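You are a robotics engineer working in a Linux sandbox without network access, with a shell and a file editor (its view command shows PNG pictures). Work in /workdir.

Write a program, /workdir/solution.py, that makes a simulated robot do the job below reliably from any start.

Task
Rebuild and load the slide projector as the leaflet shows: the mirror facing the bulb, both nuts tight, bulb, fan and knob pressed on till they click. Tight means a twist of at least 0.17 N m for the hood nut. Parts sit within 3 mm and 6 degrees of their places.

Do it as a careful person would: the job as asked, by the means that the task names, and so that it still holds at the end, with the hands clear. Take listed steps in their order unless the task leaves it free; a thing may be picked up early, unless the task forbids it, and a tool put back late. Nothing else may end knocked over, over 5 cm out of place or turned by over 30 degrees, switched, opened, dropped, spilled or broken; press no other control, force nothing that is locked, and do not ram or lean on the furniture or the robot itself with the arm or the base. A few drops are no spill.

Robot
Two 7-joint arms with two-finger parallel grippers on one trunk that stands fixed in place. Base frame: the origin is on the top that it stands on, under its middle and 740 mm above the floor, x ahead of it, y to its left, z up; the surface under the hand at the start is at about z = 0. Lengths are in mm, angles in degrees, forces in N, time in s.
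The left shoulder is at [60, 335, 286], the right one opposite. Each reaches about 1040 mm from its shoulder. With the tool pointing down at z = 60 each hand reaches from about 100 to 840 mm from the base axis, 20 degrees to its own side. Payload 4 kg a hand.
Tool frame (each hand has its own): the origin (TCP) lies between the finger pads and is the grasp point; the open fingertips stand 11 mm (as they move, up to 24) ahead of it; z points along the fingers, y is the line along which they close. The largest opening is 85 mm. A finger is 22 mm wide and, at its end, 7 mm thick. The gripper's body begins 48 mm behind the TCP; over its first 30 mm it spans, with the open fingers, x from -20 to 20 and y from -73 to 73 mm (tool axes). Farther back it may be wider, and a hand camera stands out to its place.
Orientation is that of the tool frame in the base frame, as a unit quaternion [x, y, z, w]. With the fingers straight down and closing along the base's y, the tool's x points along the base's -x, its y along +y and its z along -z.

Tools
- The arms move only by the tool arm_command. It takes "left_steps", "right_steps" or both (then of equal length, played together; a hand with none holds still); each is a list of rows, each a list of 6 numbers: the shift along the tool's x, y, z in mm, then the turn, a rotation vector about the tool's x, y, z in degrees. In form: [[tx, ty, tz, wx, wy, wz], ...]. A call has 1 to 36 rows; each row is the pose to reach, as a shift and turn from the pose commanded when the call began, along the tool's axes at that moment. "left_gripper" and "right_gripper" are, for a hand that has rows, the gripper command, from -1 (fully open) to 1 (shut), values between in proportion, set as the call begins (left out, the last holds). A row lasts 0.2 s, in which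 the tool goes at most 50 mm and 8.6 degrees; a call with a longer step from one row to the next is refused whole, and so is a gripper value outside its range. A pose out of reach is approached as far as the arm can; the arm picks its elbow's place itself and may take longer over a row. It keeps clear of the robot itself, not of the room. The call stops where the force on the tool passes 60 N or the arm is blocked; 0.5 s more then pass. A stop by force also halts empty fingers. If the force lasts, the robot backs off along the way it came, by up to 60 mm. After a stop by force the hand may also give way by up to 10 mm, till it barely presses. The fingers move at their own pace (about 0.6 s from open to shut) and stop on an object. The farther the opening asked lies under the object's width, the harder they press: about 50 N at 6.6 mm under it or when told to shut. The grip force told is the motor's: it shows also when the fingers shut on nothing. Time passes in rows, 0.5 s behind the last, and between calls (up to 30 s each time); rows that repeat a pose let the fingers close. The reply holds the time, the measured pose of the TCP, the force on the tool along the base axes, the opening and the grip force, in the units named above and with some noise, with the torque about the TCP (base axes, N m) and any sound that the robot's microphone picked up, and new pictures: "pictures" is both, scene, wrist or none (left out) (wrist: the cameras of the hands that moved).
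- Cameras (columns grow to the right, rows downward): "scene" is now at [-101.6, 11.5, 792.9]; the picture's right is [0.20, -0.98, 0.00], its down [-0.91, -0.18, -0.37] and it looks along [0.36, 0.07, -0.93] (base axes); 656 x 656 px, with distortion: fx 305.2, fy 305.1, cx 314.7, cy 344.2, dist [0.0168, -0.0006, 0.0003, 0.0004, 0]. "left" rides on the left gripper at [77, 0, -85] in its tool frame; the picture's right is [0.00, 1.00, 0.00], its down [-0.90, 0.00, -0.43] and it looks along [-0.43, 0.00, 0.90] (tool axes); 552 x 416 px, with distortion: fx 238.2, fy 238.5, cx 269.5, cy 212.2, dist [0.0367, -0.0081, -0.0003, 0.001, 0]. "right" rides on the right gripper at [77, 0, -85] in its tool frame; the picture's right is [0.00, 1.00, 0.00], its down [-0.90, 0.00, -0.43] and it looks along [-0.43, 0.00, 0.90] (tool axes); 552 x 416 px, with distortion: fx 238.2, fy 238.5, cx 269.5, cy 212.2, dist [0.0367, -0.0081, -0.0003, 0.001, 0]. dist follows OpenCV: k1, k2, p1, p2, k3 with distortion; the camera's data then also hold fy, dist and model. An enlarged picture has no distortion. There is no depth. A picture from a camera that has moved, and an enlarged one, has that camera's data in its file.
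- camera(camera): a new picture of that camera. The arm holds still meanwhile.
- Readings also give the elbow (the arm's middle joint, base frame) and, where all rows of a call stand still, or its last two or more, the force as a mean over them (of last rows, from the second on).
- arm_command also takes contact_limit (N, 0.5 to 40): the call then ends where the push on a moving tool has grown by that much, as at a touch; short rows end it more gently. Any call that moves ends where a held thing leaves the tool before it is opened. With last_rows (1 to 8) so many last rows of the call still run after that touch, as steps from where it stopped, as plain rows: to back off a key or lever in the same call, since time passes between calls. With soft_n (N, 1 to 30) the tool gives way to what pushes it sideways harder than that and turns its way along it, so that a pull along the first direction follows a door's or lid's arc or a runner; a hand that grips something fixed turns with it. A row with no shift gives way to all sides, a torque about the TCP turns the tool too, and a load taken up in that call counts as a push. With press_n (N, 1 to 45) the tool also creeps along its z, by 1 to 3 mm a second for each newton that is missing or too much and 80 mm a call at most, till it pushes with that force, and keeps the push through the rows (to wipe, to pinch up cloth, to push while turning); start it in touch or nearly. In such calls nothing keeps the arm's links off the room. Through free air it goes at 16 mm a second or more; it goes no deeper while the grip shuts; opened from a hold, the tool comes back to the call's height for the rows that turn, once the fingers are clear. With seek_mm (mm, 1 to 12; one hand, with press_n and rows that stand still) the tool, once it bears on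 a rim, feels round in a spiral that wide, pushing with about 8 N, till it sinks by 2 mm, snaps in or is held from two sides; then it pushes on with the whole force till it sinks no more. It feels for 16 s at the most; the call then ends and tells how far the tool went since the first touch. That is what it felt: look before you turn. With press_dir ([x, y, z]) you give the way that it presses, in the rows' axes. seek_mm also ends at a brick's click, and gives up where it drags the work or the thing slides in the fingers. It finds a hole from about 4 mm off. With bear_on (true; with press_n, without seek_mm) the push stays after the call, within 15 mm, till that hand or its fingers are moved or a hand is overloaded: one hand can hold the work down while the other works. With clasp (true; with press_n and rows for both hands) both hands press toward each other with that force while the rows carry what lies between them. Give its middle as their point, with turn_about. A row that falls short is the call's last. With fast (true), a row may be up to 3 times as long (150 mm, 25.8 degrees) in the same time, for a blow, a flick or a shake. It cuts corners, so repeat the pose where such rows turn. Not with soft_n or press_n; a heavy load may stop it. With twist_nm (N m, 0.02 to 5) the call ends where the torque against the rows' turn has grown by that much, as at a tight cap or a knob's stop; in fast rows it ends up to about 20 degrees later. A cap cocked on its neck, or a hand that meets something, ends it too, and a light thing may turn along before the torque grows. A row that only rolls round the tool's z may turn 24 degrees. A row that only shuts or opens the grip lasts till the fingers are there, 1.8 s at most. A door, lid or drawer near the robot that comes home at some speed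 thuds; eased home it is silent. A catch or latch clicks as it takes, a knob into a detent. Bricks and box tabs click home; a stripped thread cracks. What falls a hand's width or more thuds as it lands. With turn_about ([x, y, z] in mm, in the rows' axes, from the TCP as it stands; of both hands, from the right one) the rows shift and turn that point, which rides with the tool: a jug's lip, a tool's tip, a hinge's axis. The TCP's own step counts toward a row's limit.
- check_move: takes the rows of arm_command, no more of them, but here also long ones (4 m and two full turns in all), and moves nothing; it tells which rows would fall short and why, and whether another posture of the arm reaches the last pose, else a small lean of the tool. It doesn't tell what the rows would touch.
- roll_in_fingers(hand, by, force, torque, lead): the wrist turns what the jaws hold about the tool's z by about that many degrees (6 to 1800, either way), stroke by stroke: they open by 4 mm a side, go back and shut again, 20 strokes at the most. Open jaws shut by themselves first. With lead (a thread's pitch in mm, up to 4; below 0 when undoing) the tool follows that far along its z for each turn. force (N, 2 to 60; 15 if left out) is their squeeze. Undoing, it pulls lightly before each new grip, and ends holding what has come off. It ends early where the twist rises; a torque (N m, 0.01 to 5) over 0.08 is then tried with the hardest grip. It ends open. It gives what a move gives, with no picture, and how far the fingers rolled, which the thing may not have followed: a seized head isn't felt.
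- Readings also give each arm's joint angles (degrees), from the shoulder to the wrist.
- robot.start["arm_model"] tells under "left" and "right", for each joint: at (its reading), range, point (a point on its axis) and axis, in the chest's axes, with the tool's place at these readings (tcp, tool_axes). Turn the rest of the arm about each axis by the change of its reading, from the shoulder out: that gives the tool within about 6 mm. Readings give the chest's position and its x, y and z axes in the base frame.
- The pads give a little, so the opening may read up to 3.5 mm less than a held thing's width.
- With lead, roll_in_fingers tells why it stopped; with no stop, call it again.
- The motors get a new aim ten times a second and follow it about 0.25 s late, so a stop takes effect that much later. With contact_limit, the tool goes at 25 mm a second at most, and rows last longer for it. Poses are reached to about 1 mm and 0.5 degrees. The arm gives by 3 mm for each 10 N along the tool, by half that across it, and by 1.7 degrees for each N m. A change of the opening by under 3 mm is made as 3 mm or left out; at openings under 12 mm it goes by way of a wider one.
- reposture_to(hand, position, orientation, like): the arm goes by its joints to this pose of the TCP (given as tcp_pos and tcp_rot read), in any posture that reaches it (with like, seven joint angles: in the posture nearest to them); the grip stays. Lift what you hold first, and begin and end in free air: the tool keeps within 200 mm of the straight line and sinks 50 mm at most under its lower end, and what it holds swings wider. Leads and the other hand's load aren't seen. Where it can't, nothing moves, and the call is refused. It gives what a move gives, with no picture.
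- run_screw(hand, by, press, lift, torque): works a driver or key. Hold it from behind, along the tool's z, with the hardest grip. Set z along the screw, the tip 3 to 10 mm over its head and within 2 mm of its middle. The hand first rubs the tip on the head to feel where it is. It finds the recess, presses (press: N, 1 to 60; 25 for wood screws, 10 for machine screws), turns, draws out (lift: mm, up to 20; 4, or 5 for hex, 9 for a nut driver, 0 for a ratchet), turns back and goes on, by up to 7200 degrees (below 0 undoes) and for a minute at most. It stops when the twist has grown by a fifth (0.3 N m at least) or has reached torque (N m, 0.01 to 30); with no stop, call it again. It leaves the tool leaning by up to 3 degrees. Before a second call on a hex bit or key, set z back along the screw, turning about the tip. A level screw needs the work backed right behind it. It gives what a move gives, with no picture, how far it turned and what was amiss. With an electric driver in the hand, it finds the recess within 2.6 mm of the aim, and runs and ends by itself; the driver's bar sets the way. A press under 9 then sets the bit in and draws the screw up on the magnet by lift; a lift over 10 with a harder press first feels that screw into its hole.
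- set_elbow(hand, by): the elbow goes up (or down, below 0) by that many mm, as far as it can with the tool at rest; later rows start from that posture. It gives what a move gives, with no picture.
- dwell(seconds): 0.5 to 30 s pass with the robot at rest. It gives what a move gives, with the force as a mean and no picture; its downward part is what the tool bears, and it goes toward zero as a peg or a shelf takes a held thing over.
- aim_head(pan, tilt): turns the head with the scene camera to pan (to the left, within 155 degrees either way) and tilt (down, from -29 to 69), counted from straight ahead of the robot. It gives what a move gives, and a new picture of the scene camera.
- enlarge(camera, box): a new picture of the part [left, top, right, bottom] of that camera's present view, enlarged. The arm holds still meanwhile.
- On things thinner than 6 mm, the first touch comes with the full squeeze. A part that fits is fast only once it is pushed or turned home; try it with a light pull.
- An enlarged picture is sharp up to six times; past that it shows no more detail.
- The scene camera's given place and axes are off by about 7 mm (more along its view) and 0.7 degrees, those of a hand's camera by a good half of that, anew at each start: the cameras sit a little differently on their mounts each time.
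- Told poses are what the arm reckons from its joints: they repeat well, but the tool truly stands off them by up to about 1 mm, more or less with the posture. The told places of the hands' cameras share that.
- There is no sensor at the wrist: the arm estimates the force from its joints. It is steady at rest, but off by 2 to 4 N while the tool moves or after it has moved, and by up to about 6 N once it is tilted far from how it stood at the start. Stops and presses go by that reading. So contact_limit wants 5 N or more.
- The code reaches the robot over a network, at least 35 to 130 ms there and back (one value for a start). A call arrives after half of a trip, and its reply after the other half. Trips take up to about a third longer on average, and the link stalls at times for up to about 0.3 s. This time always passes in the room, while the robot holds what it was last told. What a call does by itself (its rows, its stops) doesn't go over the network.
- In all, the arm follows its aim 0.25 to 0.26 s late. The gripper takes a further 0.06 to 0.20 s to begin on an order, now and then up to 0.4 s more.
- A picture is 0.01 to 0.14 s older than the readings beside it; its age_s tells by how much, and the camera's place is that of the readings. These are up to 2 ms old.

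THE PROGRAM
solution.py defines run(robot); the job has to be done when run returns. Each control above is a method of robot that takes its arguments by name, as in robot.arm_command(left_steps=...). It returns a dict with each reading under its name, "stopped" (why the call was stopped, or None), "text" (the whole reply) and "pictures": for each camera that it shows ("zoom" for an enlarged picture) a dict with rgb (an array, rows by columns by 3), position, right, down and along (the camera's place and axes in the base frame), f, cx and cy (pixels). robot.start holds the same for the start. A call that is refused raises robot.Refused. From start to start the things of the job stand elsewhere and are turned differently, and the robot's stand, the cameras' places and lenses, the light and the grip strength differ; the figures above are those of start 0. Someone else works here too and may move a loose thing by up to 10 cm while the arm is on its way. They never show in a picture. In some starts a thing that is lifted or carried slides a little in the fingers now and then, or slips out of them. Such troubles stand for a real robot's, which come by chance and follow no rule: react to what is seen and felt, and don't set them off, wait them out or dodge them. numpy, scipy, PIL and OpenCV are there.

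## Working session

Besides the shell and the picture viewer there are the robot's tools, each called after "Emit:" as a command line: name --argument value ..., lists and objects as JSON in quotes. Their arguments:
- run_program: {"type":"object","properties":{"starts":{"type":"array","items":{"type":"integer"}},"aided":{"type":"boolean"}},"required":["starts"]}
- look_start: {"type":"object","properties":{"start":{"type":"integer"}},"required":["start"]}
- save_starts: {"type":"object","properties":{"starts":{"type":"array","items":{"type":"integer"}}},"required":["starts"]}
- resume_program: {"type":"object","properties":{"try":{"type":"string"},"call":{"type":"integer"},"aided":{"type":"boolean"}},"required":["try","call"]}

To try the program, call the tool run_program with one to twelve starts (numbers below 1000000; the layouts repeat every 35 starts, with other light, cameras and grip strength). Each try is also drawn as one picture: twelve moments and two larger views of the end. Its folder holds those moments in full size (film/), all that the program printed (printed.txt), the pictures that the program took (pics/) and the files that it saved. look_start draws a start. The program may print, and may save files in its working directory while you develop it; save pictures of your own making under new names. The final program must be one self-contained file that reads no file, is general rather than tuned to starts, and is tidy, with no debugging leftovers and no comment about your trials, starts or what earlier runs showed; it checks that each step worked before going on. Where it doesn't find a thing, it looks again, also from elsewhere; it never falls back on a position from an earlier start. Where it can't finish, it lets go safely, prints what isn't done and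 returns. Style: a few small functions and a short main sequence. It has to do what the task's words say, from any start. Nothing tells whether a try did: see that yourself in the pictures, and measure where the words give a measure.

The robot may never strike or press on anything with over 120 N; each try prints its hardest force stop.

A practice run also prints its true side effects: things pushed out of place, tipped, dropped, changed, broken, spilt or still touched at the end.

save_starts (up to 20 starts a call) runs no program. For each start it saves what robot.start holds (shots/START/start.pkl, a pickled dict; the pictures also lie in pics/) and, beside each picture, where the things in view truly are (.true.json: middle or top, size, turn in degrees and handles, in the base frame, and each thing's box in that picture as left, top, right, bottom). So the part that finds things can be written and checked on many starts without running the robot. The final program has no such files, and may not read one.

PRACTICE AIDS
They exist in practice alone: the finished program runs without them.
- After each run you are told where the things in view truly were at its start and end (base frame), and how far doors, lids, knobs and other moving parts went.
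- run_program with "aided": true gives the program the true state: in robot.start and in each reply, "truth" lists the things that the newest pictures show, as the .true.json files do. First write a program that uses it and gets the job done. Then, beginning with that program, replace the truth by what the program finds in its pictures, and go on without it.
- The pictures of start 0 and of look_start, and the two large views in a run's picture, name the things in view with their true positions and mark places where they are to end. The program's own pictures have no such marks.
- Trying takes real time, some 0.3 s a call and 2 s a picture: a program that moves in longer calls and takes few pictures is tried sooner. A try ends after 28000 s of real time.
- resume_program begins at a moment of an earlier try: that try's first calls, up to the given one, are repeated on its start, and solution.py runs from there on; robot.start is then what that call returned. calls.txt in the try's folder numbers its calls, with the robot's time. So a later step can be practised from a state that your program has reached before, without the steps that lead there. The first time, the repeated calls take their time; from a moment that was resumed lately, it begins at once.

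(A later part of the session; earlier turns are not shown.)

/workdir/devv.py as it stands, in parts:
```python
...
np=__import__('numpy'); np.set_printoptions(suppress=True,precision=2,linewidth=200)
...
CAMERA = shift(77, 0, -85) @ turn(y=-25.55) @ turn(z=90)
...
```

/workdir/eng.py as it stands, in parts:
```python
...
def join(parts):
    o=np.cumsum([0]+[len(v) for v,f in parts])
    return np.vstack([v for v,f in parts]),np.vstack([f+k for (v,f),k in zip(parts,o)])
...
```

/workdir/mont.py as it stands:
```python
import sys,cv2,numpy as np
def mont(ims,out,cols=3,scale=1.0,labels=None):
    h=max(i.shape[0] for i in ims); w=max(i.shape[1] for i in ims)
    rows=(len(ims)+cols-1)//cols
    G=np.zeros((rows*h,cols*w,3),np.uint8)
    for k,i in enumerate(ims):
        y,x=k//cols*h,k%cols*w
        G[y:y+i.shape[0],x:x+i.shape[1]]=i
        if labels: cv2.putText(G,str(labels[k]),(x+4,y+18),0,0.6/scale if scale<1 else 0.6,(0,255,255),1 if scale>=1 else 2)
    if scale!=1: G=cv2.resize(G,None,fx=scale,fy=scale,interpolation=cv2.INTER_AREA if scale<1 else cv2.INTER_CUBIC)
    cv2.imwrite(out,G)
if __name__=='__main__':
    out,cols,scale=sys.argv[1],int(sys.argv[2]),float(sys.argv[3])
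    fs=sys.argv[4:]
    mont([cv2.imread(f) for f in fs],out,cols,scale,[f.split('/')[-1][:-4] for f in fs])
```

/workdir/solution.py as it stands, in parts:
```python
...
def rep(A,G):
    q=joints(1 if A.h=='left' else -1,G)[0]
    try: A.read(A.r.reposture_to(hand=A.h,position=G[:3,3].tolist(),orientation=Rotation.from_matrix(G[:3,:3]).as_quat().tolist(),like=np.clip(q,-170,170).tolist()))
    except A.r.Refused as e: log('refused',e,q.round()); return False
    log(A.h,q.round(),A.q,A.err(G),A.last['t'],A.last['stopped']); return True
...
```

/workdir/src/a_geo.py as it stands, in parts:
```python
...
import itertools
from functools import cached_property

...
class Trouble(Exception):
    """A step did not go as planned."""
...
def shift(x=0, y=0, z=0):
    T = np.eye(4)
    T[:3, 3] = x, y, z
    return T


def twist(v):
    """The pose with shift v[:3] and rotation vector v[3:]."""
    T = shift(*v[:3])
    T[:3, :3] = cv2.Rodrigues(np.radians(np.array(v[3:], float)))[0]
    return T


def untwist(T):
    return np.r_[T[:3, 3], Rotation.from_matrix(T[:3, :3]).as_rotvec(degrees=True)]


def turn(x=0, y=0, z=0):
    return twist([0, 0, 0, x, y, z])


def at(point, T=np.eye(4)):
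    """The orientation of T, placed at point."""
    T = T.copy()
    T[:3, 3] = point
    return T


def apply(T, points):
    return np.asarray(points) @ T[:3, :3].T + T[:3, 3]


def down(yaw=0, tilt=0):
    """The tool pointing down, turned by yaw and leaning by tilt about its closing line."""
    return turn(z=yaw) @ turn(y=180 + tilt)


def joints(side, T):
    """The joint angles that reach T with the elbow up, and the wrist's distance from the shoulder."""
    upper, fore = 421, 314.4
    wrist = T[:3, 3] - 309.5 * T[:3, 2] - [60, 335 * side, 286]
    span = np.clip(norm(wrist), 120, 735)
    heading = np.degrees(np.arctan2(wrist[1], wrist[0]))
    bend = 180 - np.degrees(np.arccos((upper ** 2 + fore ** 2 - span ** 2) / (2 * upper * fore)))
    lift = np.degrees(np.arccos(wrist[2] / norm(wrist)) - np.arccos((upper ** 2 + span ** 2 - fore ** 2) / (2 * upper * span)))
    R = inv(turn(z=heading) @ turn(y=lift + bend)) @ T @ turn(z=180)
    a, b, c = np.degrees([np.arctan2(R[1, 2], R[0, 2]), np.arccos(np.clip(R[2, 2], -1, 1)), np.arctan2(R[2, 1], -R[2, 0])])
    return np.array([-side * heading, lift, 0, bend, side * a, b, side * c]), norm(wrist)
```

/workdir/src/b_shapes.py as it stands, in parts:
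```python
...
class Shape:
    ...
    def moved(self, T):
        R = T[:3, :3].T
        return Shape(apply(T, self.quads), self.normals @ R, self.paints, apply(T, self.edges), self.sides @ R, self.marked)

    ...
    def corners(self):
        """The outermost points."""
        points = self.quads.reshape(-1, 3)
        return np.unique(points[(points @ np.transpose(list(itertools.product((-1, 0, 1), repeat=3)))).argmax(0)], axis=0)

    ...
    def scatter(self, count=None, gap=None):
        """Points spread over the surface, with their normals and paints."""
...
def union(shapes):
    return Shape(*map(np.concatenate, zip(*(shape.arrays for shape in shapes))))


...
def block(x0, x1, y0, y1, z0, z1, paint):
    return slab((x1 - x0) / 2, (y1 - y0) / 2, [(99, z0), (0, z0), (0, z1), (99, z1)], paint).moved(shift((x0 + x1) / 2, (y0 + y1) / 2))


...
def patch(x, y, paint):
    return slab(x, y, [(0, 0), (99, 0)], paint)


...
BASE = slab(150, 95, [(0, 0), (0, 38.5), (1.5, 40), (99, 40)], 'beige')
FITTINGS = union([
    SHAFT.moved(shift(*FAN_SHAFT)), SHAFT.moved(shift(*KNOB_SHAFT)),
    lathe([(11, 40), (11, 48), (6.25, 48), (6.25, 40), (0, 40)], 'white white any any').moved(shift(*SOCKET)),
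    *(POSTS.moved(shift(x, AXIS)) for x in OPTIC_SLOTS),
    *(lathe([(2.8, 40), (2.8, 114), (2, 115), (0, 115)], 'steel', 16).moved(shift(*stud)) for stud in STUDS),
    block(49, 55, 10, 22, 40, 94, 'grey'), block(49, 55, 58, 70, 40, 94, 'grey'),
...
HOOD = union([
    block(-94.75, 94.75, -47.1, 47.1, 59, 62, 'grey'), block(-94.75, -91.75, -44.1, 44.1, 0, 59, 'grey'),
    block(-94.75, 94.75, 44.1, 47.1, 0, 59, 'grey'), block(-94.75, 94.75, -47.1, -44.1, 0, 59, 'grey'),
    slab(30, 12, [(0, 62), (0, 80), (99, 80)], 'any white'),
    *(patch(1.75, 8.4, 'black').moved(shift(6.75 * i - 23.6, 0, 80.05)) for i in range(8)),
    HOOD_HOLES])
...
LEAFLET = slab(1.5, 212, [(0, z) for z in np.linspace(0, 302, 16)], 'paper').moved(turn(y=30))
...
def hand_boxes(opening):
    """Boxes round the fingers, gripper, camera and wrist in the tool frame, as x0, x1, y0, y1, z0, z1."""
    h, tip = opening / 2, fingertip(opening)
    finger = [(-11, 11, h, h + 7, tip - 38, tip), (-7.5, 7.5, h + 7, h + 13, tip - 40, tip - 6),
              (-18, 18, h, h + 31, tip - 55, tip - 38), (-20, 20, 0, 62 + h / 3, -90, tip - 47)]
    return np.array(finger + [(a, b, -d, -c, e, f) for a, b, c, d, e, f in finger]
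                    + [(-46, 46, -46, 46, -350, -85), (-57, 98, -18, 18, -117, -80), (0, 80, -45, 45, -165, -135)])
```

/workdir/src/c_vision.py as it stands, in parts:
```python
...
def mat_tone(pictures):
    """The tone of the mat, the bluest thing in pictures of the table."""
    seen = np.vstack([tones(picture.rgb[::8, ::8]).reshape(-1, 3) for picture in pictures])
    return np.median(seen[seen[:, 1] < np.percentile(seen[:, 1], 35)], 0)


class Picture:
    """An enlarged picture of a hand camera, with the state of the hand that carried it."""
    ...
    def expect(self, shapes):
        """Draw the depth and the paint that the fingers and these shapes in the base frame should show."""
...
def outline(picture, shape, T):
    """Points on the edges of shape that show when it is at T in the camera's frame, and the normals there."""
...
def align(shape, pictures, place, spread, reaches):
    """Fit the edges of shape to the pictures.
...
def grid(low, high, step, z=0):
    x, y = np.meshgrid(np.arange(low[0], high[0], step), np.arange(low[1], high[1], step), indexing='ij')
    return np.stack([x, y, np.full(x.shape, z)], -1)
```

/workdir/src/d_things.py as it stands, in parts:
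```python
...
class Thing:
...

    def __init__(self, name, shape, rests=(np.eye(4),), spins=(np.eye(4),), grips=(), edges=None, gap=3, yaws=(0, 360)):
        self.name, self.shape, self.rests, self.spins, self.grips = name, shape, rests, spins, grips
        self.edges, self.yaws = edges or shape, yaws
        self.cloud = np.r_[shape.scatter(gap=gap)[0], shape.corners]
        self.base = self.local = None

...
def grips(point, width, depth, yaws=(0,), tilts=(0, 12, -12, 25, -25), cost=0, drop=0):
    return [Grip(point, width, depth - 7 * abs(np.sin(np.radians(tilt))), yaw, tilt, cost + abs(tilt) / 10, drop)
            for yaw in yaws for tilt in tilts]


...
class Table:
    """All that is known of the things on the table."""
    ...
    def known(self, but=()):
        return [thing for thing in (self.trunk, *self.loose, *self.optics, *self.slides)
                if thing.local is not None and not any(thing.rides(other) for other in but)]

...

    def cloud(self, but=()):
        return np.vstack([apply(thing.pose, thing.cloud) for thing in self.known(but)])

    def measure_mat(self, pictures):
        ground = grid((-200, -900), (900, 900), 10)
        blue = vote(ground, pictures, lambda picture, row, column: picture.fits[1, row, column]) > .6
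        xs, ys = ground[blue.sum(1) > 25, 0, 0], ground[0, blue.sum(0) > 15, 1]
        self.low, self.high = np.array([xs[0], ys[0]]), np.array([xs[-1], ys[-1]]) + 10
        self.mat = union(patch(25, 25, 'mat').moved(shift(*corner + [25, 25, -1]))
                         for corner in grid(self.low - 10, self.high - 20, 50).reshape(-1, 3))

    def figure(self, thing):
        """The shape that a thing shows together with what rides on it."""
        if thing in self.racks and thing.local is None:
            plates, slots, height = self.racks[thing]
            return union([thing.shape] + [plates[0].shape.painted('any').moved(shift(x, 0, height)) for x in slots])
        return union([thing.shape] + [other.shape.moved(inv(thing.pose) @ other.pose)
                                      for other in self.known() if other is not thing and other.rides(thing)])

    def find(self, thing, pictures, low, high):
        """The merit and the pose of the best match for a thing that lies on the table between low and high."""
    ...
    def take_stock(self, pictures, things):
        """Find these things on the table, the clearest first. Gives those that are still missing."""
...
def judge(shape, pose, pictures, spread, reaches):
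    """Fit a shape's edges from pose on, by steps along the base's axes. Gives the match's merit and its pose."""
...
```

View /workdir/tmp/m.png

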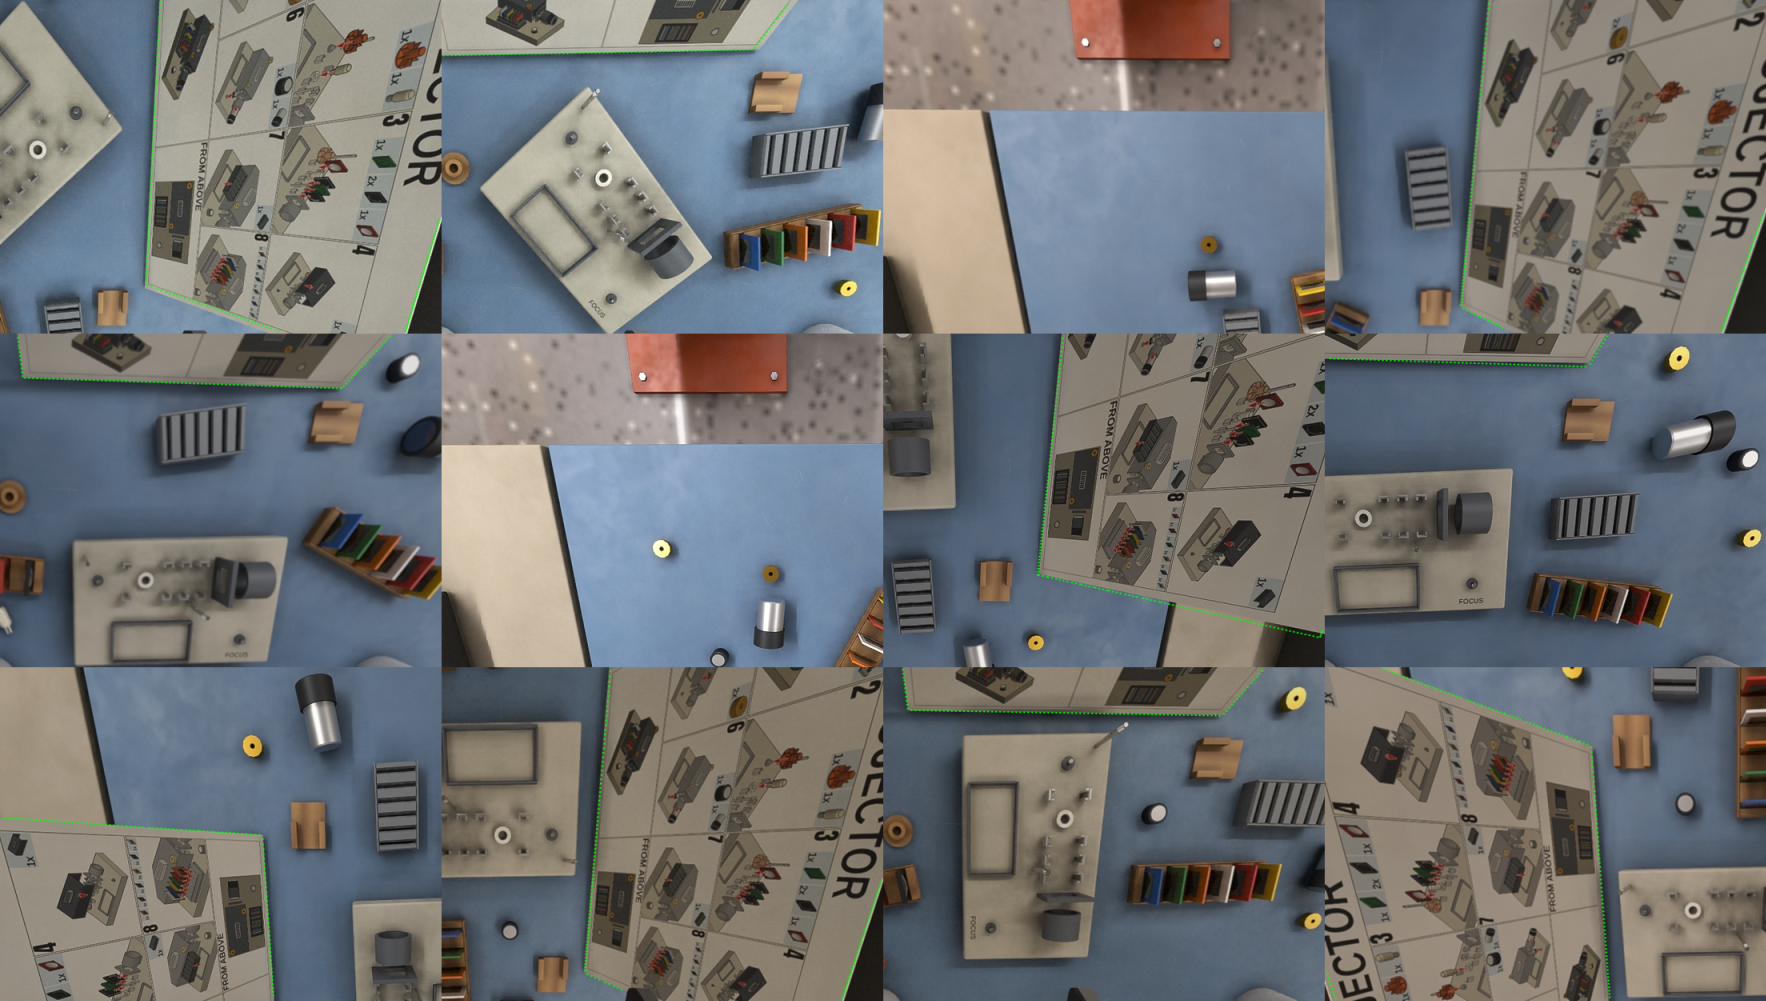

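```bash
cd /workdir; python3 - <<'E'
s=open('src/a_geo.py').read()
s=s.replace("from functools import cached_property","from functools import cached_property, lru_cache")
i=s.index("def joints(side, T):")
s=s[:i]+'''UPPER_ARM, FOREARM, HAND = 421, 314.4, 309.5


def shoulder(side):
    return np.array([60, 335 * side, 286])


def wrist(side, T):
    """The way from the shoulder to the wrist for the tool at T."""
    return T[:3, 3] - HAND * T[:3, 2] - shoulder(side)


def joints(side, T):
    """The joint angles that reach T with the elbow up."""
    x, y, z = wrist(side, T)
    span = np.clip(norm([x, y, z]), 120, 735)
    heading = np.degrees(np.arctan2(y, x))
    bend = 180 - np.degrees(np.arccos((UPPER_ARM ** 2 + FOREARM ** 2 - span ** 2) / (2 * UPPER_ARM * FOREARM)))
    lift = np.degrees(np.arctan2(norm([x, y]), z) - np.arccos((UPPER_ARM ** 2 + span ** 2 - FOREARM ** 2) / (2 * UPPER_ARM * span)))
    R = inv(turn(z=heading) @ turn(y=lift + bend)) @ T @ turn(z=180)
    a, b, c = np.degrees([np.arctan2(R[1, 2], R[0, 2]), np.arccos(np.clip(R[2, 2], -1, 1)), np.arctan2(R[2, 1], -R[2, 0])])
    return np.array([-side * heading, lift, 0, bend, side * a, b, side * c])


def tool_pose(side, q):
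    """The tool's pose at joint angles q."""
    elbow = shift(*shoulder(side)) @ turn(z=-side * q[0]) @ turn(y=q[1]) @ shift(z=UPPER_ARM) @ turn(z=side * q[2])
    return (elbow @ turn(y=q[3]) @ shift(z=FOREARM) @ turn(z=side * q[4]) @ turn(y=q[5])
            @ turn(z=side * q[6] + 180) @ shift(z=HAND))
'''
open('src/a_geo.py','w').write(s)

s=open('src/b_shapes.py').read()
s+='''

@lru_cache
def hand_points(opening):
    """Points all over the hand in the tool frame, close-set on the fingers."""
    boxes = [block(*box, 'any') for box in hand_boxes(opening)]
    return np.vstack([np.r_[box.corners, box.scatter(gap=2.5 if box.corners[:, 2].max() > -22 else 7)[0]] for box in boxes])


class Relief:
    """How high a shape stands over the table, in cells of 1 mm, with margins of several widths round it."""
    CORNER, SIZE, MARGINS = (-300, -1000), (1300, 2000), (1, 3, 8, 15)

    def __init__(self, shape):
        heights = np.zeros(self.SIZE[::-1], np.float32)
        tops = shape.quads[..., 2].max(1)
        for i in np.argsort(tops):
            cv2.fillConvexPoly(heights, np.int32((shape.quads[i, :, :2] - self.CORNER) * 16), float(tops[i]), shift=4)
        self.heights = {margin: cv2.dilate(heights, cv2.getStructuringElement(cv2.MORPH_ELLIPSE, (2 * margin + 1,) * 2))
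                        for margin in self.MARGINS}

    def clearance(self, points, margin):
        x, y = np.clip(points[:, :2] - self.CORNER + .5, 0, np.subtract(self.SIZE, 1)).astype(int).T
        return (points[:, 2] - self.heights[margin][y, x]).min()
'''
open('src/b_shapes.py','w').write(s)

s=open('src/d_things.py').read()
s=s.replace("edges=None, gap=3, yaws","edges=None, yaws").replace("        self.cloud = np.r_[shape.scatter(gap=gap)[0], shape.corners]\n","").replace(", gap=8","").replace(", gap=7","")
s=s.replace('''    def cloud(self, but=()):
        return np.vstack([apply(thing.pose, thing.cloud) for thing in self.known(but)])
''','''    def relief(self, but):
        return Relief(union(thing.shape.moved(thing.pose) for thing in self.known(but)))
''')
open('src/d_things.py','w').write(s)
E
cat > src/e_arms.py <<'E'


# ---------------------------------------------------------------- the arms

HOVER = 100


class Arm:
    """One arm, with its gripper and its camera."""

    def __init__(self, robot, name, side):
        self.robot, self.name, self.side, self.eye, self.mat = robot, name, side, CAMERA, 0
        self.rest = at([300, 600 * side, 330], down(180 + 48 * side))
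        self.read(robot.start)

    def read(self, reply):
        position, rotation, self.force, self.opening, self.angles = (
            np.array(reply[f'{self.name}_{key}']) for key in ('tcp_pos', 'tcp_rot', 'force', 'opening', 'joint angles'))
        self.pose, self.reply = shift(*position), reply
        self.pose[:3, :3] = Rotation.from_quat(rotation).as_matrix()

    def call(self, control, **arguments):
        self.read(getattr(self.robot, control)(hand=self.name, **arguments))

    def rows(self, rows, opening=None, **options):
        """Play rows. Gives the reason if they were stopped."""
        if opening is not None:
            options[f'{self.name}_gripper'] = float(np.clip(1 - opening / 42.5, -1, 1))
        self.read(self.robot.arm_command(**{f'{self.name}_steps': np.array(rows).tolist()}, **options))
        return self.reply['stopped']

    def move(self, *poses, step=45, **options):
        """Go through poses on straight lines. Gives the reason if the arm stopped on the way."""
        path = [self.pose]
        for pose in poses:
            start, way = path[-1], untwist(inv(path[-1]) @ pose)
            count = int(max(norm(way[:3]) / step, norm(way[3:]) / 8)) + 1
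            path += [start @ twist(way * (i + 1) / count) for i in range(count)]
        for i in range(0, len(path) - 1, 20):
            rows = [untwist(inv(path[i]) @ pose) for pose in path[i + 1:i + 21]]
            if self.rows(rows + rows[-1:], **options):
                return self.reply['stopped']

    def off(self, pose):
        """How far the tool is from pose, in mm or degrees."""
        return abs(untwist(inv(pose) @ self.pose)).max()

    def settle(self, pose, **options):
        """Go to pose as exactly as the arm can."""
        for _ in range(3):
            if self.off(pose) > .25 and self.move(pose, **options):
                raise Trouble(f'the {self.name} arm was stopped: {self.reply["stopped"]}')
        if self.off(pose) > 3:
            raise Trouble(f'the {self.name} arm fell short')

    def grip(self, opening):
        self.rows([np.zeros(6)] * 3, opening)

    def swing(self, goal, relief, load, **options):
        """Rise till the hand and its load are clear of all on the way, swing over to goal and come down."""
        start, end = joints(self.side, self.pose), joints(self.side, goal)
        start[6] += 360 * round((self.angles[6] - start[6]) / 360)
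        path = [tool_pose(self.side, q) for q in np.linspace(start, end, int(abs(end - start).max() / 2) + 2)]
        points = np.vstack([hand_points(int(max(self.opening, options.get('opening', 0)))), *load])
        height = max(T[2, 3] + 15 - relief.clearance(apply(T, points), 15) for T in path)
        path = [at([*T[:2, 3], max(height, self.pose[2, 3], goal[2, 3])], T) for T in (self.pose, *path[2:-2:2], goal)]
        if self.move(*path, goal, **options):
            raise Trouble(f'the {self.name} arm was stopped: {self.reply["stopped"]}')
        if self.off(goal) > 8:
            raise Trouble(f'the {self.name} arm fell short')

    def enlarge(self, box):
        return Picture(self.robot.enlarge(camera=self.name, box=[int(side) for side in box])['pictures']['zoom'], self)

    def look(self, points):
        """An enlarged picture that shows these points."""
        seen = apply(inv(self.pose @ self.eye), points)
        pixels = seen[:, :2] / np.maximum(seen[:, 2:], 1) * 238 + [270, 212]
        size = np.array([552, 416])
        half = size / 2 * np.clip((np.ptp(pixels, axis=0) / size).max() + .08, .25, .8)
        middle = np.clip((pixels.min(0) + pixels.max(0)) / 2, half, size - half)
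        return self.enlarge([*(middle - half), *(middle + half)])

    def strain(self, tool, opening, relief):
        """How awkward it is to lower the hand to this pose; infinite where it can't be done."""
        q = joints(self.side, tool)
        ways = [wrist(self.side, shift(z=z) @ tool) for z in (0, 60, 140)]
        spans = norm(ways, axis=1)
        mast = norm(np.linspace(0, 1, 30)[:, None] * ways[0][:2] + shoulder(self.side)[:2] - [-25, 0], axis=1).min()
        if spans.min() < 252 or spans.max() > 727 or not 15 < q[5] < 114 or abs(q[6]) > 166 or mast < 85:
            return np.inf
        points = apply(tool, hand_points(int(opening)))
        tight = sum(relief.clearance(points, margin) < 0 for margin in relief.MARGINS)
        return ((0, .5, 1.5, 4, np.inf)[tight] + max(abs(q[6]) - 100, 0) / 15 + abs(q[6]) / 200 + max(130 - mast, 0) / 15
                + max(280 - spans.min(), 0) / 30 + max(spans.max() - 670, 0) / 30)
E
cat > t10.py <<'E'
from devv import *
rng=np.random.default_rng(0)
for _ in range(5):
    T=at(rng.uniform([200,-100,0],[500,400,200]),turn(*rng.normal(0,15,3))@down(rng.uniform(0,360)))
    for s in(1,-1): print(untwist(inv(T)@tool_pose(s,joints(s,T))))
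print(tool_pose(1,[-4.3, 16.1, -37.7, 84.4, 9.8, 82.9, 146.4]),tool_pose(-1,[-30.6, 22.1, -71.6, 89.9, 21.0, 83.3, 137.8]))
print(len(hand_points(30)))
t=time.time(); R=Relief(BASE+FITTINGS+HOOD+LEAFLET); print(time.time()-t)
E
sed -i 's/\[a-d\]_/[a-e]_/' devv.py; python3 t10.py
```

```text
[-0. -0.  0.  0.  0.  0.]
[-0.  0.  0. -0. -0.  0.]
[-0.  0. -0. -0. -0. -0.]
[ 0.  0.  0.  0.  0. -0.]
[ 0. -0. -0.  0. -0.  0.]
[ 0.  0. -0.  0.  0. -0.]
[-0.  0. -0. -0. -0.  0.]
[ 0.  0. -0.  0. -0. -0.]
[-0. -0.  0.  0. -0. -0.]
[-0. -0. -0.  0.  0. -0.]
[[ -1.    -0.    -0.   436.06]
 [ -0.     1.    -0.   171.41]
 [  0.    -0.    -1.   341.81]
 [  0.     0.     0.     1.  ]] [[  -1.     -0.     -0.    427.16]
 [  -0.      1.      0.   -205.59]
 [   0.      0.     -1.    329.74]
 [   0.      0.      0.      1.  ]]
7008
0.17180824279785156
```

```bash
cd /workdir; python3 - <<'E'
s=open('src/e_arms.py').read()
s=s.replace("at([300, 600 * side, 330], down(180 + 48 * side))","at([300, 600 * side, 400], down(180 + 48 * side))")
s=s.replace('''    def rows(self, rows''','''    def reposture(self, pose):
        self.call('reposture_to', position=pose[:3, 3].tolist(), orientation=Rotation.from_matrix(pose[:3, :3]).as_quat().tolist(),
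                  like=np.clip(joints(self.side, pose), -170, 170).tolist())

    def rows(self, rows''')
open('src/e_arms.py','w').write(s)
E
cat > src/f_job.py <<'E'


# ---------------------------------------------------------------- looking, taking and placing

class Bench:
    """The two arms at work on the table."""

    def __init__(self, robot):
        self.arms, self.table = (Arm(robot, 'left', 1), Arm(robot, 'right', -1)), Table()

    def go(self, arm, goal, **options):
        """Swing one arm to goal, with the other one out of its way."""
        relief = self.table.relief(self.arms)
        for other in self.arms:
            if other is not arm and other.off(other.rest) > 20:
                other.swing(other.rest, relief, [])
        load = [apply(thing.local, np.r_[thing.shape.corners, thing.shape.scatter(600)[0]])
                for thing in self.table.known() if thing.base is arm]
        arm.swing(goal, relief, load, **options)

    def survey(self):
        """Pictures of the whole table from both hands."""
        pictures = []
        for arm in self.arms:
            own = []
            for x, y, yaw in ((380, 450, 90), (380, 30, 90), (330, 200, 0)):
                tool = down(180 + yaw * arm.side, 9)
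                self.go(arm, at([x, y * arm.side, 500] - apply(tool, CAMERA[:3, 3]), tool), opening=85)
                own += [arm.enlarge([left, 0, left + 331, 250]) for left in (0, 221)]
            arm.mat = mat_tone(own)
            pictures += own
        return pictures

    def view(self, arm, point, distance, turned, tilts):
        """A reachable pose from which the camera sees point above the fingers, or None."""
        way = point - shoulder(arm.side)
        relief = self.table.relief(self.arms)
        for tilt in tilts:
            tool = down(np.degrees(np.arctan2(way[1], way[0])) + 180 + turned, tilt)
            tool = at(point - apply(tool @ CAMERA, [0, -.34 * distance, .94 * distance]), tool)
            if tool[0, 3] < 500 and arm.strain(tool, 85, relief, 0) < np.inf:
                return tool

    def calibrate(self, arm):
        """Find how the camera sits on its hand, from views all round the projector's body."""
        body, pictures = self.table.body, []
        for turned, distance, tilts in ((-100, 400, (10, -10, 25)), (-100, 250, (-10, 10, 25)), (0, 330, (25, 10, -10)),
                                        (0, 250, (0, 15, -15)), (100, 250, (10, -10, 25)), (100, 400, (-10, 10, 25))):
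            tool = self.view(arm, apply(body.pose, [0, 0, 50]), distance, turned, tilts)
            if tool is not None:
                self.go(arm, tool)
                pictures.append(arm.enlarge([104, 0, 435, 250]))
        share, arm.eye, pose = max((fit_camera(body.pose @ flip, pictures) for flip in EITHER_WAY), key=lambda fit: fit[0])
        log('calibrate', arm.name, len(pictures), share, untwist(inv(CAMERA) @ arm.eye), pose)  #dev
        if share < .4 or len(pictures) < 3:
            raise Trouble('the projector is not clearly seen')
        body.put(pose)

    def get_ready(self):
        """Calibrate the cameras and find all things."""
        table = self.table
        for arm in self.arms:
            arm.reposture(arm.rest)
        pictures = self.survey()
        table.measure_mat(pictures)
        table.body.put(table.find(table.body, pictures, table.low, table.high)[1])
        for arm in self.arms[::-1]:
            self.calibrate(arm)
        missing = table.take_stock(pictures, table.loose[1:])
        if missing:
            raise Trouble('not found: ' + ', '.join(thing.name for thing in missing))

    def plan(self, part, goal):
        """The arm and the grip that take a part to goal with the least strain, and the spins of the part at both ends."""
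        relief, plans = self.table.relief([part]), []
        for arm, grip in itertools.product(self.arms, part.grips):
            strains = np.array([[arm.strain(pose @ spin @ grip.tool, grip.width + 10, relief) for spin in part.spins]
                                for pose in (part.pose, shift(z=grip.drop) @ goal)])
            plans.append((grip.cost + strains.min(1).sum(), arm, grip, *(part.spins[i] for i in strains.argmin(1))))
        best = min(plans, key=lambda plan: plan[0])
        log('plan', part.name, best[0], best[1].name, part.grips.index(best[2]))  #dev
        if best[0] == np.inf:
            raise Trouble(f'the {part.name} is out of reach')
        return best[1:]

    def refit(self, thing, picture, spread, reaches):
        """Correct the pose of a thing by a picture. Gives the match's merit."""
        self.table.expect([picture], [thing])
        shape = self.table.figure(thing)
        merit, pose = judge(shape, thing.pose, [picture], spread, reaches)
        log('refit', thing.name, merit, pose[:3, 3] - thing.pose[:3, 3], untwist(pose @ inv(thing.pose))[3:], picture=picture, shape=shape, pose=pose)  #dev
        thing.put(pose, thing.base)
        return merit

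    def take(self, part, goal):
        """Pick up a part so that it can be brought to goal. Gives the arm, the grip and the part's spin at the goal."""
        arm, grip, spin, goal_spin = self.plan(part, goal)
        self.go(arm, part.pose @ spin @ grip.tool @ shift(z=-HOVER), opening=grip.width + 14)
        root = part.base or part
        picture = arm.look(apply(root.pose, self.table.figure(root).corners))
        self.refit(root, picture, [4, 4, .5, .1, .1, 6], (6, 4, 3, 2, 1.5, 1))
        tool = part.pose @ spin @ grip.tool
        self.go(arm, shift(z=25) @ tool)
        arm.settle(shift(z=25) @ tool)
        if arm.move(tool, step=5, contact_limit=8):
            raise Trouble(f'the fingers met something beside the {part.name}')
        arm.grip(0)
        if not -4.5 < arm.opening - grip.width < 2:
            raise Trouble(f'the {part.name} is not in the fingers')
        held = inv(arm.pose) @ part.pose @ spin
        part.base, part.local = arm, shift(y=-(held @ grip.tool)[1, 3]) @ held
        arm.move(shift(z=30) @ arm.pose, step=10)
        return arm, grip, goal_spin

    def sight(self, arm, part, base):
        """See how the part sits in the fingers and where base stands."""
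        picture = arm.look(np.r_[apply(part.pose, part.shape.corners), apply(arm.pose, [[-40, -60, 80], [60, 60, 80]])])
        self.table.expect([picture], [part])
        local, shape = part.local, part.edges
        x, covariance, share = align(shape, [picture], lambda x, picture: picture.view @ arm.pose @ twist(x) @ local,
                                     [3, .5, 3, 1, 5, 1], (4, 3, 2, 1.5, 1, .7))
        part.local = twist(x) @ local
        log('held', part.name, share, x, np.sqrt(np.diag(covariance)), picture=picture, shape=shape, pose=part.pose)  #dev
        self.refit(base, picture, [3, 3, .7, .1, .1, 2], (3, 2, 1.5, 1, .7))

    def bring(self, arm, part, base, place):
        """Bring the held part to a place in the frame of base, by sight."""
        self.go(arm, shift(z=12) @ base.pose @ place @ inv(part.local))
        self.sight(arm, part, base)
        for _ in range(3):
            arm.settle(base.pose @ place @ inv(part.local), step=10, contact_limit=8)
            self.sight(arm, part, base)
            if arm.off(base.pose @ place @ inv(part.local)) < .5:
                break

    def let_go(self, arm, part, base, seat):
        arm.grip(arm.opening + 10)
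        part.put(base.pose @ seat, base)
        arm.move(shift(z=40) @ arm.pose, step=10, contact_limit=10)

    def inspect(self, arm, part):
        self.go(arm, shift(z=40) @ arm.pose, opening=arm.opening)
        picture = arm.look(np.r_[apply(part.pose, part.shape.corners), apply(arm.pose, [[-40, -60, 120], [60, 60, 120]])])
        self.refit(part.base, picture, [3, 3, .7, .1, .1, 2], (3, 2, 1.5, 1, .7))
        pose = part.pose
        self.refit(part, picture, [1, 1, 4, 3, 3, 3], (4, 3, 2, 1.5, 1, .7))
        part.put(pose, part.base)


def fit_camera(pose, pictures):
    """The share of edges found, the camera's pose on its hand and the body's pose that explain pictures of the body."""
    eye = CAMERA
    for shape, reaches in ((BASE + FITTINGS, (20, 14, 10, 7, 5, 3)), (FITTINGS, (3, 2, 1.5, 1.2, 1.2))):
        x, _, share = align(shape, pictures, lambda x, picture: inv(picture.tool @ eye @ twist(x[:6])) @ pose @ twist([*x[6:9], 0, 0, x[9]]),
                            [3, 3, 10, .5, .5, .5, 10, 10, 1, 3], reaches)
        eye, pose = eye @ twist(x[:6]), pose @ twist([*x[6:9], 0, 0, x[9]])
    return share, eye, pose
E
python3 - <<'E'
s=open('/workdir/src/e_arms.py').read()
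s=s.replace("def strain(self, tool, opening, relief):","def strain(self, tool, opening, relief, rise=140):").replace("for z in (0, 60, 140)]","for z in (0, rise / 2, rise)]")
open('/workdir/src/e_arms.py','w').write(s)
E
cat > src/z_dev.py <<'E'


# ---------------------------------------------------------------- dev harness
import pickle, time, traceback, os, re
np.set_printoptions(suppress=True, precision=2, linewidth=200)
_LOG = open('log.txt', 'w')
_N = {'calls': 0, 'pics': 0}


def _fmt(a):
    if isinstance(a, np.ndarray) and a.shape == (4, 4): return str(untwist(a).round(1))
    if isinstance(a, (float, np.floating)): return f'{a:.2f}'
    return str(a)


def log(*a, picture=None, shape=None, pose=None):
    tag = ''
    if picture is not None:
        _N['pics'] += 1
        os.makedirs('dbg', exist_ok=True)
        name = f"dbg/{_N['pics']:03d}_{a[0]}_{str(a[1]).replace(' ', '_')}.jpg"
        im = cv2.resize(picture.raw[..., ::-1], None, fx=1.5, fy=1.5, interpolation=cv2.INTER_CUBIC)
        if shape is not None:
            pts, _ = outline(picture, shape, picture.view @ pose)
            for q in (picture.pixels(apply(picture.view @ pose, pts)) + .5) * 1.5 - .5:
                cv2.circle(im, (int(q[0] * 16), int(q[1] * 16)), 12, (255, 0, 255), -1, cv2.LINE_AA, 4)
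            pickle.dump(dict(data=picture.data, tool=picture.tool, eye=picture.arm.eye, mat=picture.arm.mat, opening=picture.opening, pose=pose, state=_state(_N['bench'])), open(name[:-4] + '.pkl', 'wb'))
        cv2.imwrite(name, im)
        tag = f"[{_N['pics']}]"
    print(*map(_fmt, a), tag, file=_LOG, flush=True)


_init = Picture.__init__
def _init2(self, data, arm):
    _init(self, data, arm); self.raw = data['rgb']; self.data = data; self.opening = arm.opening
Picture.__init__ = _init2


class Spy:
    def __init__(self, robot, calls=0):
        self.robot, self.start, self.Refused = robot, robot.start, robot.Refused
        _N['calls'] = calls

    def __getattr__(self, name):
        def call(**k):
            _N['calls'] += 1
            r = getattr(self.robot, name)(**k)
            if name != 'enlarge':
                h = k.get('hand') or ('left' if 'left_steps' in k else 'right')
                opts = {a: b for a, b in k.items() if not a.endswith('steps') and a not in ('hand', 'position', 'orientation', 'like')}
                rows = k.get(h + '_steps')
                extra = [l for l in r['text'].split('\n') if not re.match(r'(t|left_[\w ]+|right_[\w ]+|chest \w+|head pan, tilt):', l)]
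                print(f"   #{_N['calls']} t={r.get('t')} {name} {h} {len(rows) if rows else ''} {np.round(rows[-1], 1) if rows else ''} {opts or ''} -> {r.get(h + '_tcp_pos')} F{r.get(h + '_force')} o{r.get(h + '_opening')} q{np.round(r.get(h + '_joint angles', [])).astype(int)} {extra or ''}", file=_LOG, flush=True)
            return r
        return call


def _things(table):
    return [*table.loose, *table.optics, *table.slides]


def _state(bench):
    t = bench.table
    return dict(things={x.name: (getattr(x.base, 'name', None), x.local) for x in _things(t)}, low=getattr(t, 'low', None), high=getattr(t, 'high', None),
                arms={a.name: (a.eye, a.mat, a.pose) for a in bench.arms}, calls=_N['calls'])


def checkpoint(bench, label):
    pickle.dump(_state(bench), open(f'state_{label}.pkl', 'wb'))
    log('==== checkpoint', label, 'call', _N['calls'], 'cpu', time.process_time())


def restore(bench, state):
    t = bench.table
    by = {x.name: x for x in (*_things(t), *bench.arms)}
    for name, (base, local) in state['things'].items():
        by[name].base, by[name].local = by.get(base), local
    for a in bench.arms:
        a.eye, a.mat = state['arms'][a.name][:2]
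    t.low, t.high = state['low'], state['high']
    t.mat = union(patch(25, 25, 'mat').moved(shift(*corner + [25, 25, -1])) for corner in grid(t.low - 10, t.high - 20, 50).reshape(-1, 3))
    _N['calls'] = state['calls']
E
cat > build.py <<'E'
import sys,glob,re
# build.py final | build.py dev [extra.py]
src=''.join(open(f).read() for f in sorted(glob.glob('/workdir/src/[a-y]_*.py')))
if sys.argv[1]=='final':
    src=''.join(l for l in src.splitlines(True) if not l.rstrip().endswith('#dev'))
else:
    src+=open('/workdir/src/z_dev.py').read()
    for f in sys.argv[2:]: src+='\n\n'+open(f).read()
open('/workdir/solution.py','w').write(src)
compile(src,'solution.py','exec'); print(len(src.splitlines()),'lines')
E
cat > x1.py <<'E'
def run(robot):
    bench = _N['bench'] = Bench(Spy(robot)); t = bench.table
    try:
        bench.get_ready()
        checkpoint(bench, 'ready')
        part, seat = t.fan, shift(*FAN_SHAFT, 44)
        arm, grip, spin = bench.take(part, t.body.pose @ seat)
        bench.bring(arm, part, t.body, shift(z=16) @ seat @ spin)
        checkpoint(bench, 'fan_over')
        arm.move(shift(z=-22) @ arm.pose, step=1.5, contact_limit=8)
        log('seat', inv(t.body.pose @ seat) @ part.pose)
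        for n in (10, 20, 30, 40):
            arm.rows([np.zeros(6)] * 8, press_n=n)
            log('seat', inv(t.body.pose @ seat) @ part.pose)
        bench.let_go(arm, part, t.body, seat @ spin)
        bench.inspect(arm, part)
        checkpoint(bench, 'fan')
    except Exception:
        log(traceback.format_exc())
E
python3 build.py dev x1.py
```

```text
1060 lines
```

Emit:
run_program --starts '[0,2,4]'

```text
start 0: the program ran to its end; ended at 139 s after 58 calls; force stops 0; side effects: none; picture: runs/012_start0/film.png
truly, at the start (base frame, mm): projector body middle [278.0, 72.0, 58.0], turned -139.0 degrees; red-framed mirror middle [224.0, 361.0, 29.0], turned -91.0 degrees; condenser lens middle [226.0, 433.0, 29.0], turned -91.0 degrees; green heat filter middle [225.0, 397.0, 29.0], turned -91.0 degrees; condenser lens middle [223.0, 325.0, 29.0], turned -91.0 degrees; lamp hood middle [395.0, 474.0, 40.0], turned 7.0 degrees; projection lens middle [423.0, -306.0, 23.0], turned 2.0 degrees; slide magazine middle [374.0, -205.0, 13.0], turned -84.0 degrees; white photo slide middle [258.0, -244.0, 31.0], turned -77.0 degrees; blue photo slide middle [236.0, -151.0, 31.0], turned -77.0 degrees; yellow photo slide middle [272.0, -307.0, 31.0], turned -77.0 degrees; green photo slide middle [243.0, -182.0, 31.0], turned -77.0 degrees; red photo slide middle [265.0, -275.0, 31.0], turned -77.0 degrees; orange photo slide middle [251.0, -213.0, 31.0], turned -77.0 degrees; projector bulb middle [537.0, 347.0, 9.0], turned 8.0 degrees; focus knob middle [45.0, -104.0, 9.0], turned 165.0 degrees
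truly, at the end (base frame, mm): projector body middle [278.0, 72.0, 58.0], turned -139.0 degrees; red-framed mirror middle [224.0, 361.0, 29.0], turned -91.0 degrees; condenser lens middle [226.0, 433.0, 29.0], turned -91.0 degrees; green heat filter middle [225.0, 397.0, 29.0], turned -91.0 degrees; condenser lens middle [223.0, 325.0, 29.0], turned -91.0 degrees; lamp hood middle [395.0, 474.0, 40.0], turned 7.0 degrees; projection lens middle [423.0, -306.0, 23.0], turned 2.0 degrees; slide magazine middle [374.0, -205.0, 13.0], turned -84.0 degrees; white photo slide middle [258.0, -244.0, 31.0], turned -77.0 degrees; blue photo slide middle [236.0, -151.0, 31.0], turned -77.0 degrees; yellow photo slide middle [272.0, -307.0, 31.0], turned -77.0 degrees; green photo slide middle [243.0, -182.0, 31.0], turned -77.0 degrees; red photo slide middle [265.0, -275.0, 31.0], turned -77.0 degrees; orange photo slide middle [251.0, -213.0, 31.0], turned -77.0 degrees; projector bulb middle [537.0, 347.0, 9.0], turned 8.0 degrees; focus knob middle [45.0, -104.0, 9.0], turned 165.0 degrees

start 2: the program ran to its end; ended at 222 s after 89 calls; force stops 0; side effects: none; picture: runs/012_start2/film.png
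truly, at the start (base frame, mm): projector body middle [348.0, -25.0, 58.0], turned -95.0 degrees; red-framed mirror middle [160.0, 214.0, 29.0], turned -80.0 degrees; condenser lens middle [147.0, 285.0, 29.0], turned -80.0 degrees; green heat filter middle [154.0, 250.0, 29.0], turned -80.0 degrees; condenser lens middle [166.0, 179.0, 29.0], turned -80.0 degrees; lamp hood middle [452.0, 368.0, 40.0], turned -10.0 degrees; projection lens middle [541.0, -359.0, 23.0], turned -89.0 degrees; slide magazine middle [109.0, -70.0, 13.0], turned -105.0 degrees; white photo slide middle [287.0, -325.0, 31.0], turned -90.0 degrees; blue photo slide middle [288.0, -229.0, 31.0], turned -90.0 degrees; yellow photo slide middle [287.0, -389.0, 31.0], turned -90.0 degrees; green photo slide middle [288.0, -261.0, 31.0], turned -90.0 degrees; red photo slide middle [287.0, -357.0, 31.0], turned -90.0 degrees; orange photo slide middle [287.0, -293.0, 31.0], turned -90.0 degrees; projector bulb middle [460.0, 172.0, 9.0], turned -176.0 degrees; orange fan middle [143.0, 64.0, 16.0], turned 69.0 degrees
truly, at the end (base frame, mm): projector body middle [348.0, -25.0, 58.0], turned -95.0 degrees; red-framed mirror middle [160.0, 214.0, 29.0], turned -80.0 degrees; condenser lens middle [147.0, 285.0, 29.0], turned -80.0 degrees; green heat filter middle [154.0, 250.0, 29.0], turned -80.0 degrees; condenser lens middle [166.0, 179.0, 29.0], turned -80.0 degrees; lamp hood middle [452.0, 368.0, 40.0], turned -10.0 degrees; projection lens middle [541.0, -359.0, 23.0], turned -89.0 degrees; slide magazine middle [109.0, -70.0, 13.0], turned -105.0 degrees; white photo slide middle [287.0, -325.0, 31.0], turned -90.0 degrees; blue photo slide middle [288.0, -229.0, 31.0], turned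 -90.0 degrees; yellow photo slide middle [287.0, -389.0, 31.0], turned -90.0 degrees; green photo slide middle [288.0, -261.0, 31.0], turned -90.0 degrees; red photo slide middle [287.0, -357.0, 31.0], turned -90.0 degrees; orange photo slide middle [287.0, -293.0, 31.0], turned -90.0 degrees; projector bulb middle [460.0, 172.0, 9.0], turned -176.0 degrees; orange fan middle [407.0, 93.0, 66.0], turned 12.0 degrees

start 4: the program ran to its end; ended at 140 s after 58 calls; force stops 0; side effects: none; picture: runs/012_start4/film.png
truly, at the start (base frame, mm): projector body middle [285.0, 97.0, 58.0], turned 179.0 degrees; red-framed mirror middle [265.0, 352.0, 29.0], turned -90.0 degrees; condenser lens middle [265.0, 424.0, 29.0], turned -90.0 degrees; green heat filter middle [265.0, 388.0, 29.0], turned -90.0 degrees; condenser lens middle [265.0, 316.0, 29.0], turned -90.0 degrees; lamp hood middle [443.0, 449.0, 40.0], turned 35.0 degrees; projection lens middle [543.0, -381.0, 23.0], turned 57.0 degrees; slide magazine middle [310.0, -169.0, 13.0], turned -62.0 degrees; white photo slide middle [206.0, -253.0, 31.0], turned -90.0 degrees; blue photo slide middle [205.0, -157.0, 31.0], turned -90.0 degrees; yellow photo slide middle [206.0, -317.0, 31.0], turned -90.0 degrees; green photo slide middle [206.0, -189.0, 31.0], turned -90.0 degrees; red photo slide middle [206.0, -285.0, 31.0], turned -90.0 degrees; orange photo slide middle [206.0, -221.0, 31.0], turned -90.0 degrees; projector bulb middle [436.0, 241.0, 9.0], turned -116.0 degrees; orange fan middle [164.0, 263.0, 16.0], turned 0.0 degrees
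truly, at the end (base frame, mm): projector body middle [285.0, 97.0, 58.0], turned 179.0 degrees; red-framed mirror middle [265.0, 352.0, 29.0], turned -90.0 degrees; condenser lens middle [265.0, 424.0, 29.0], turned -90.0 degrees; green heat filter middle [265.0, 388.0, 29.0], turned -90.0 degrees; condenser lens middle [265.0, 316.0, 29.0], turned -90.0 degrees; lamp hood middle [443.0, 449.0, 40.0], turned 35.0 degrees; projection lens middle [543.0, -381.0, 23.0], turned 57.0 degrees; slide magazine middle [310.0, -169.0, 13.0], turned -62.0 degrees; white photo slide middle [206.0, -253.0, 31.0], turned -90.0 degrees; blue photo slide middle [205.0, -157.0, 31.0], turned -90.0 degrees; yellow photo slide middle [206.0, -317.0, 31.0], turned -90.0 degrees; green photo slide middle [206.0, -189.0, 31.0], turned -90.0 degrees; red photo slide middle [206.0, -285.0, 31.0], turned -90.0 degrees; orange photo slide middle [206.0, -221.0, 31.0], turned -90.0 degrees; projector bulb middle [436.0, 241.0, 9.0], turned -116.0 degrees; orange fan middle [164.0, 263.0, 16.0], turned 0.0 degrees
```

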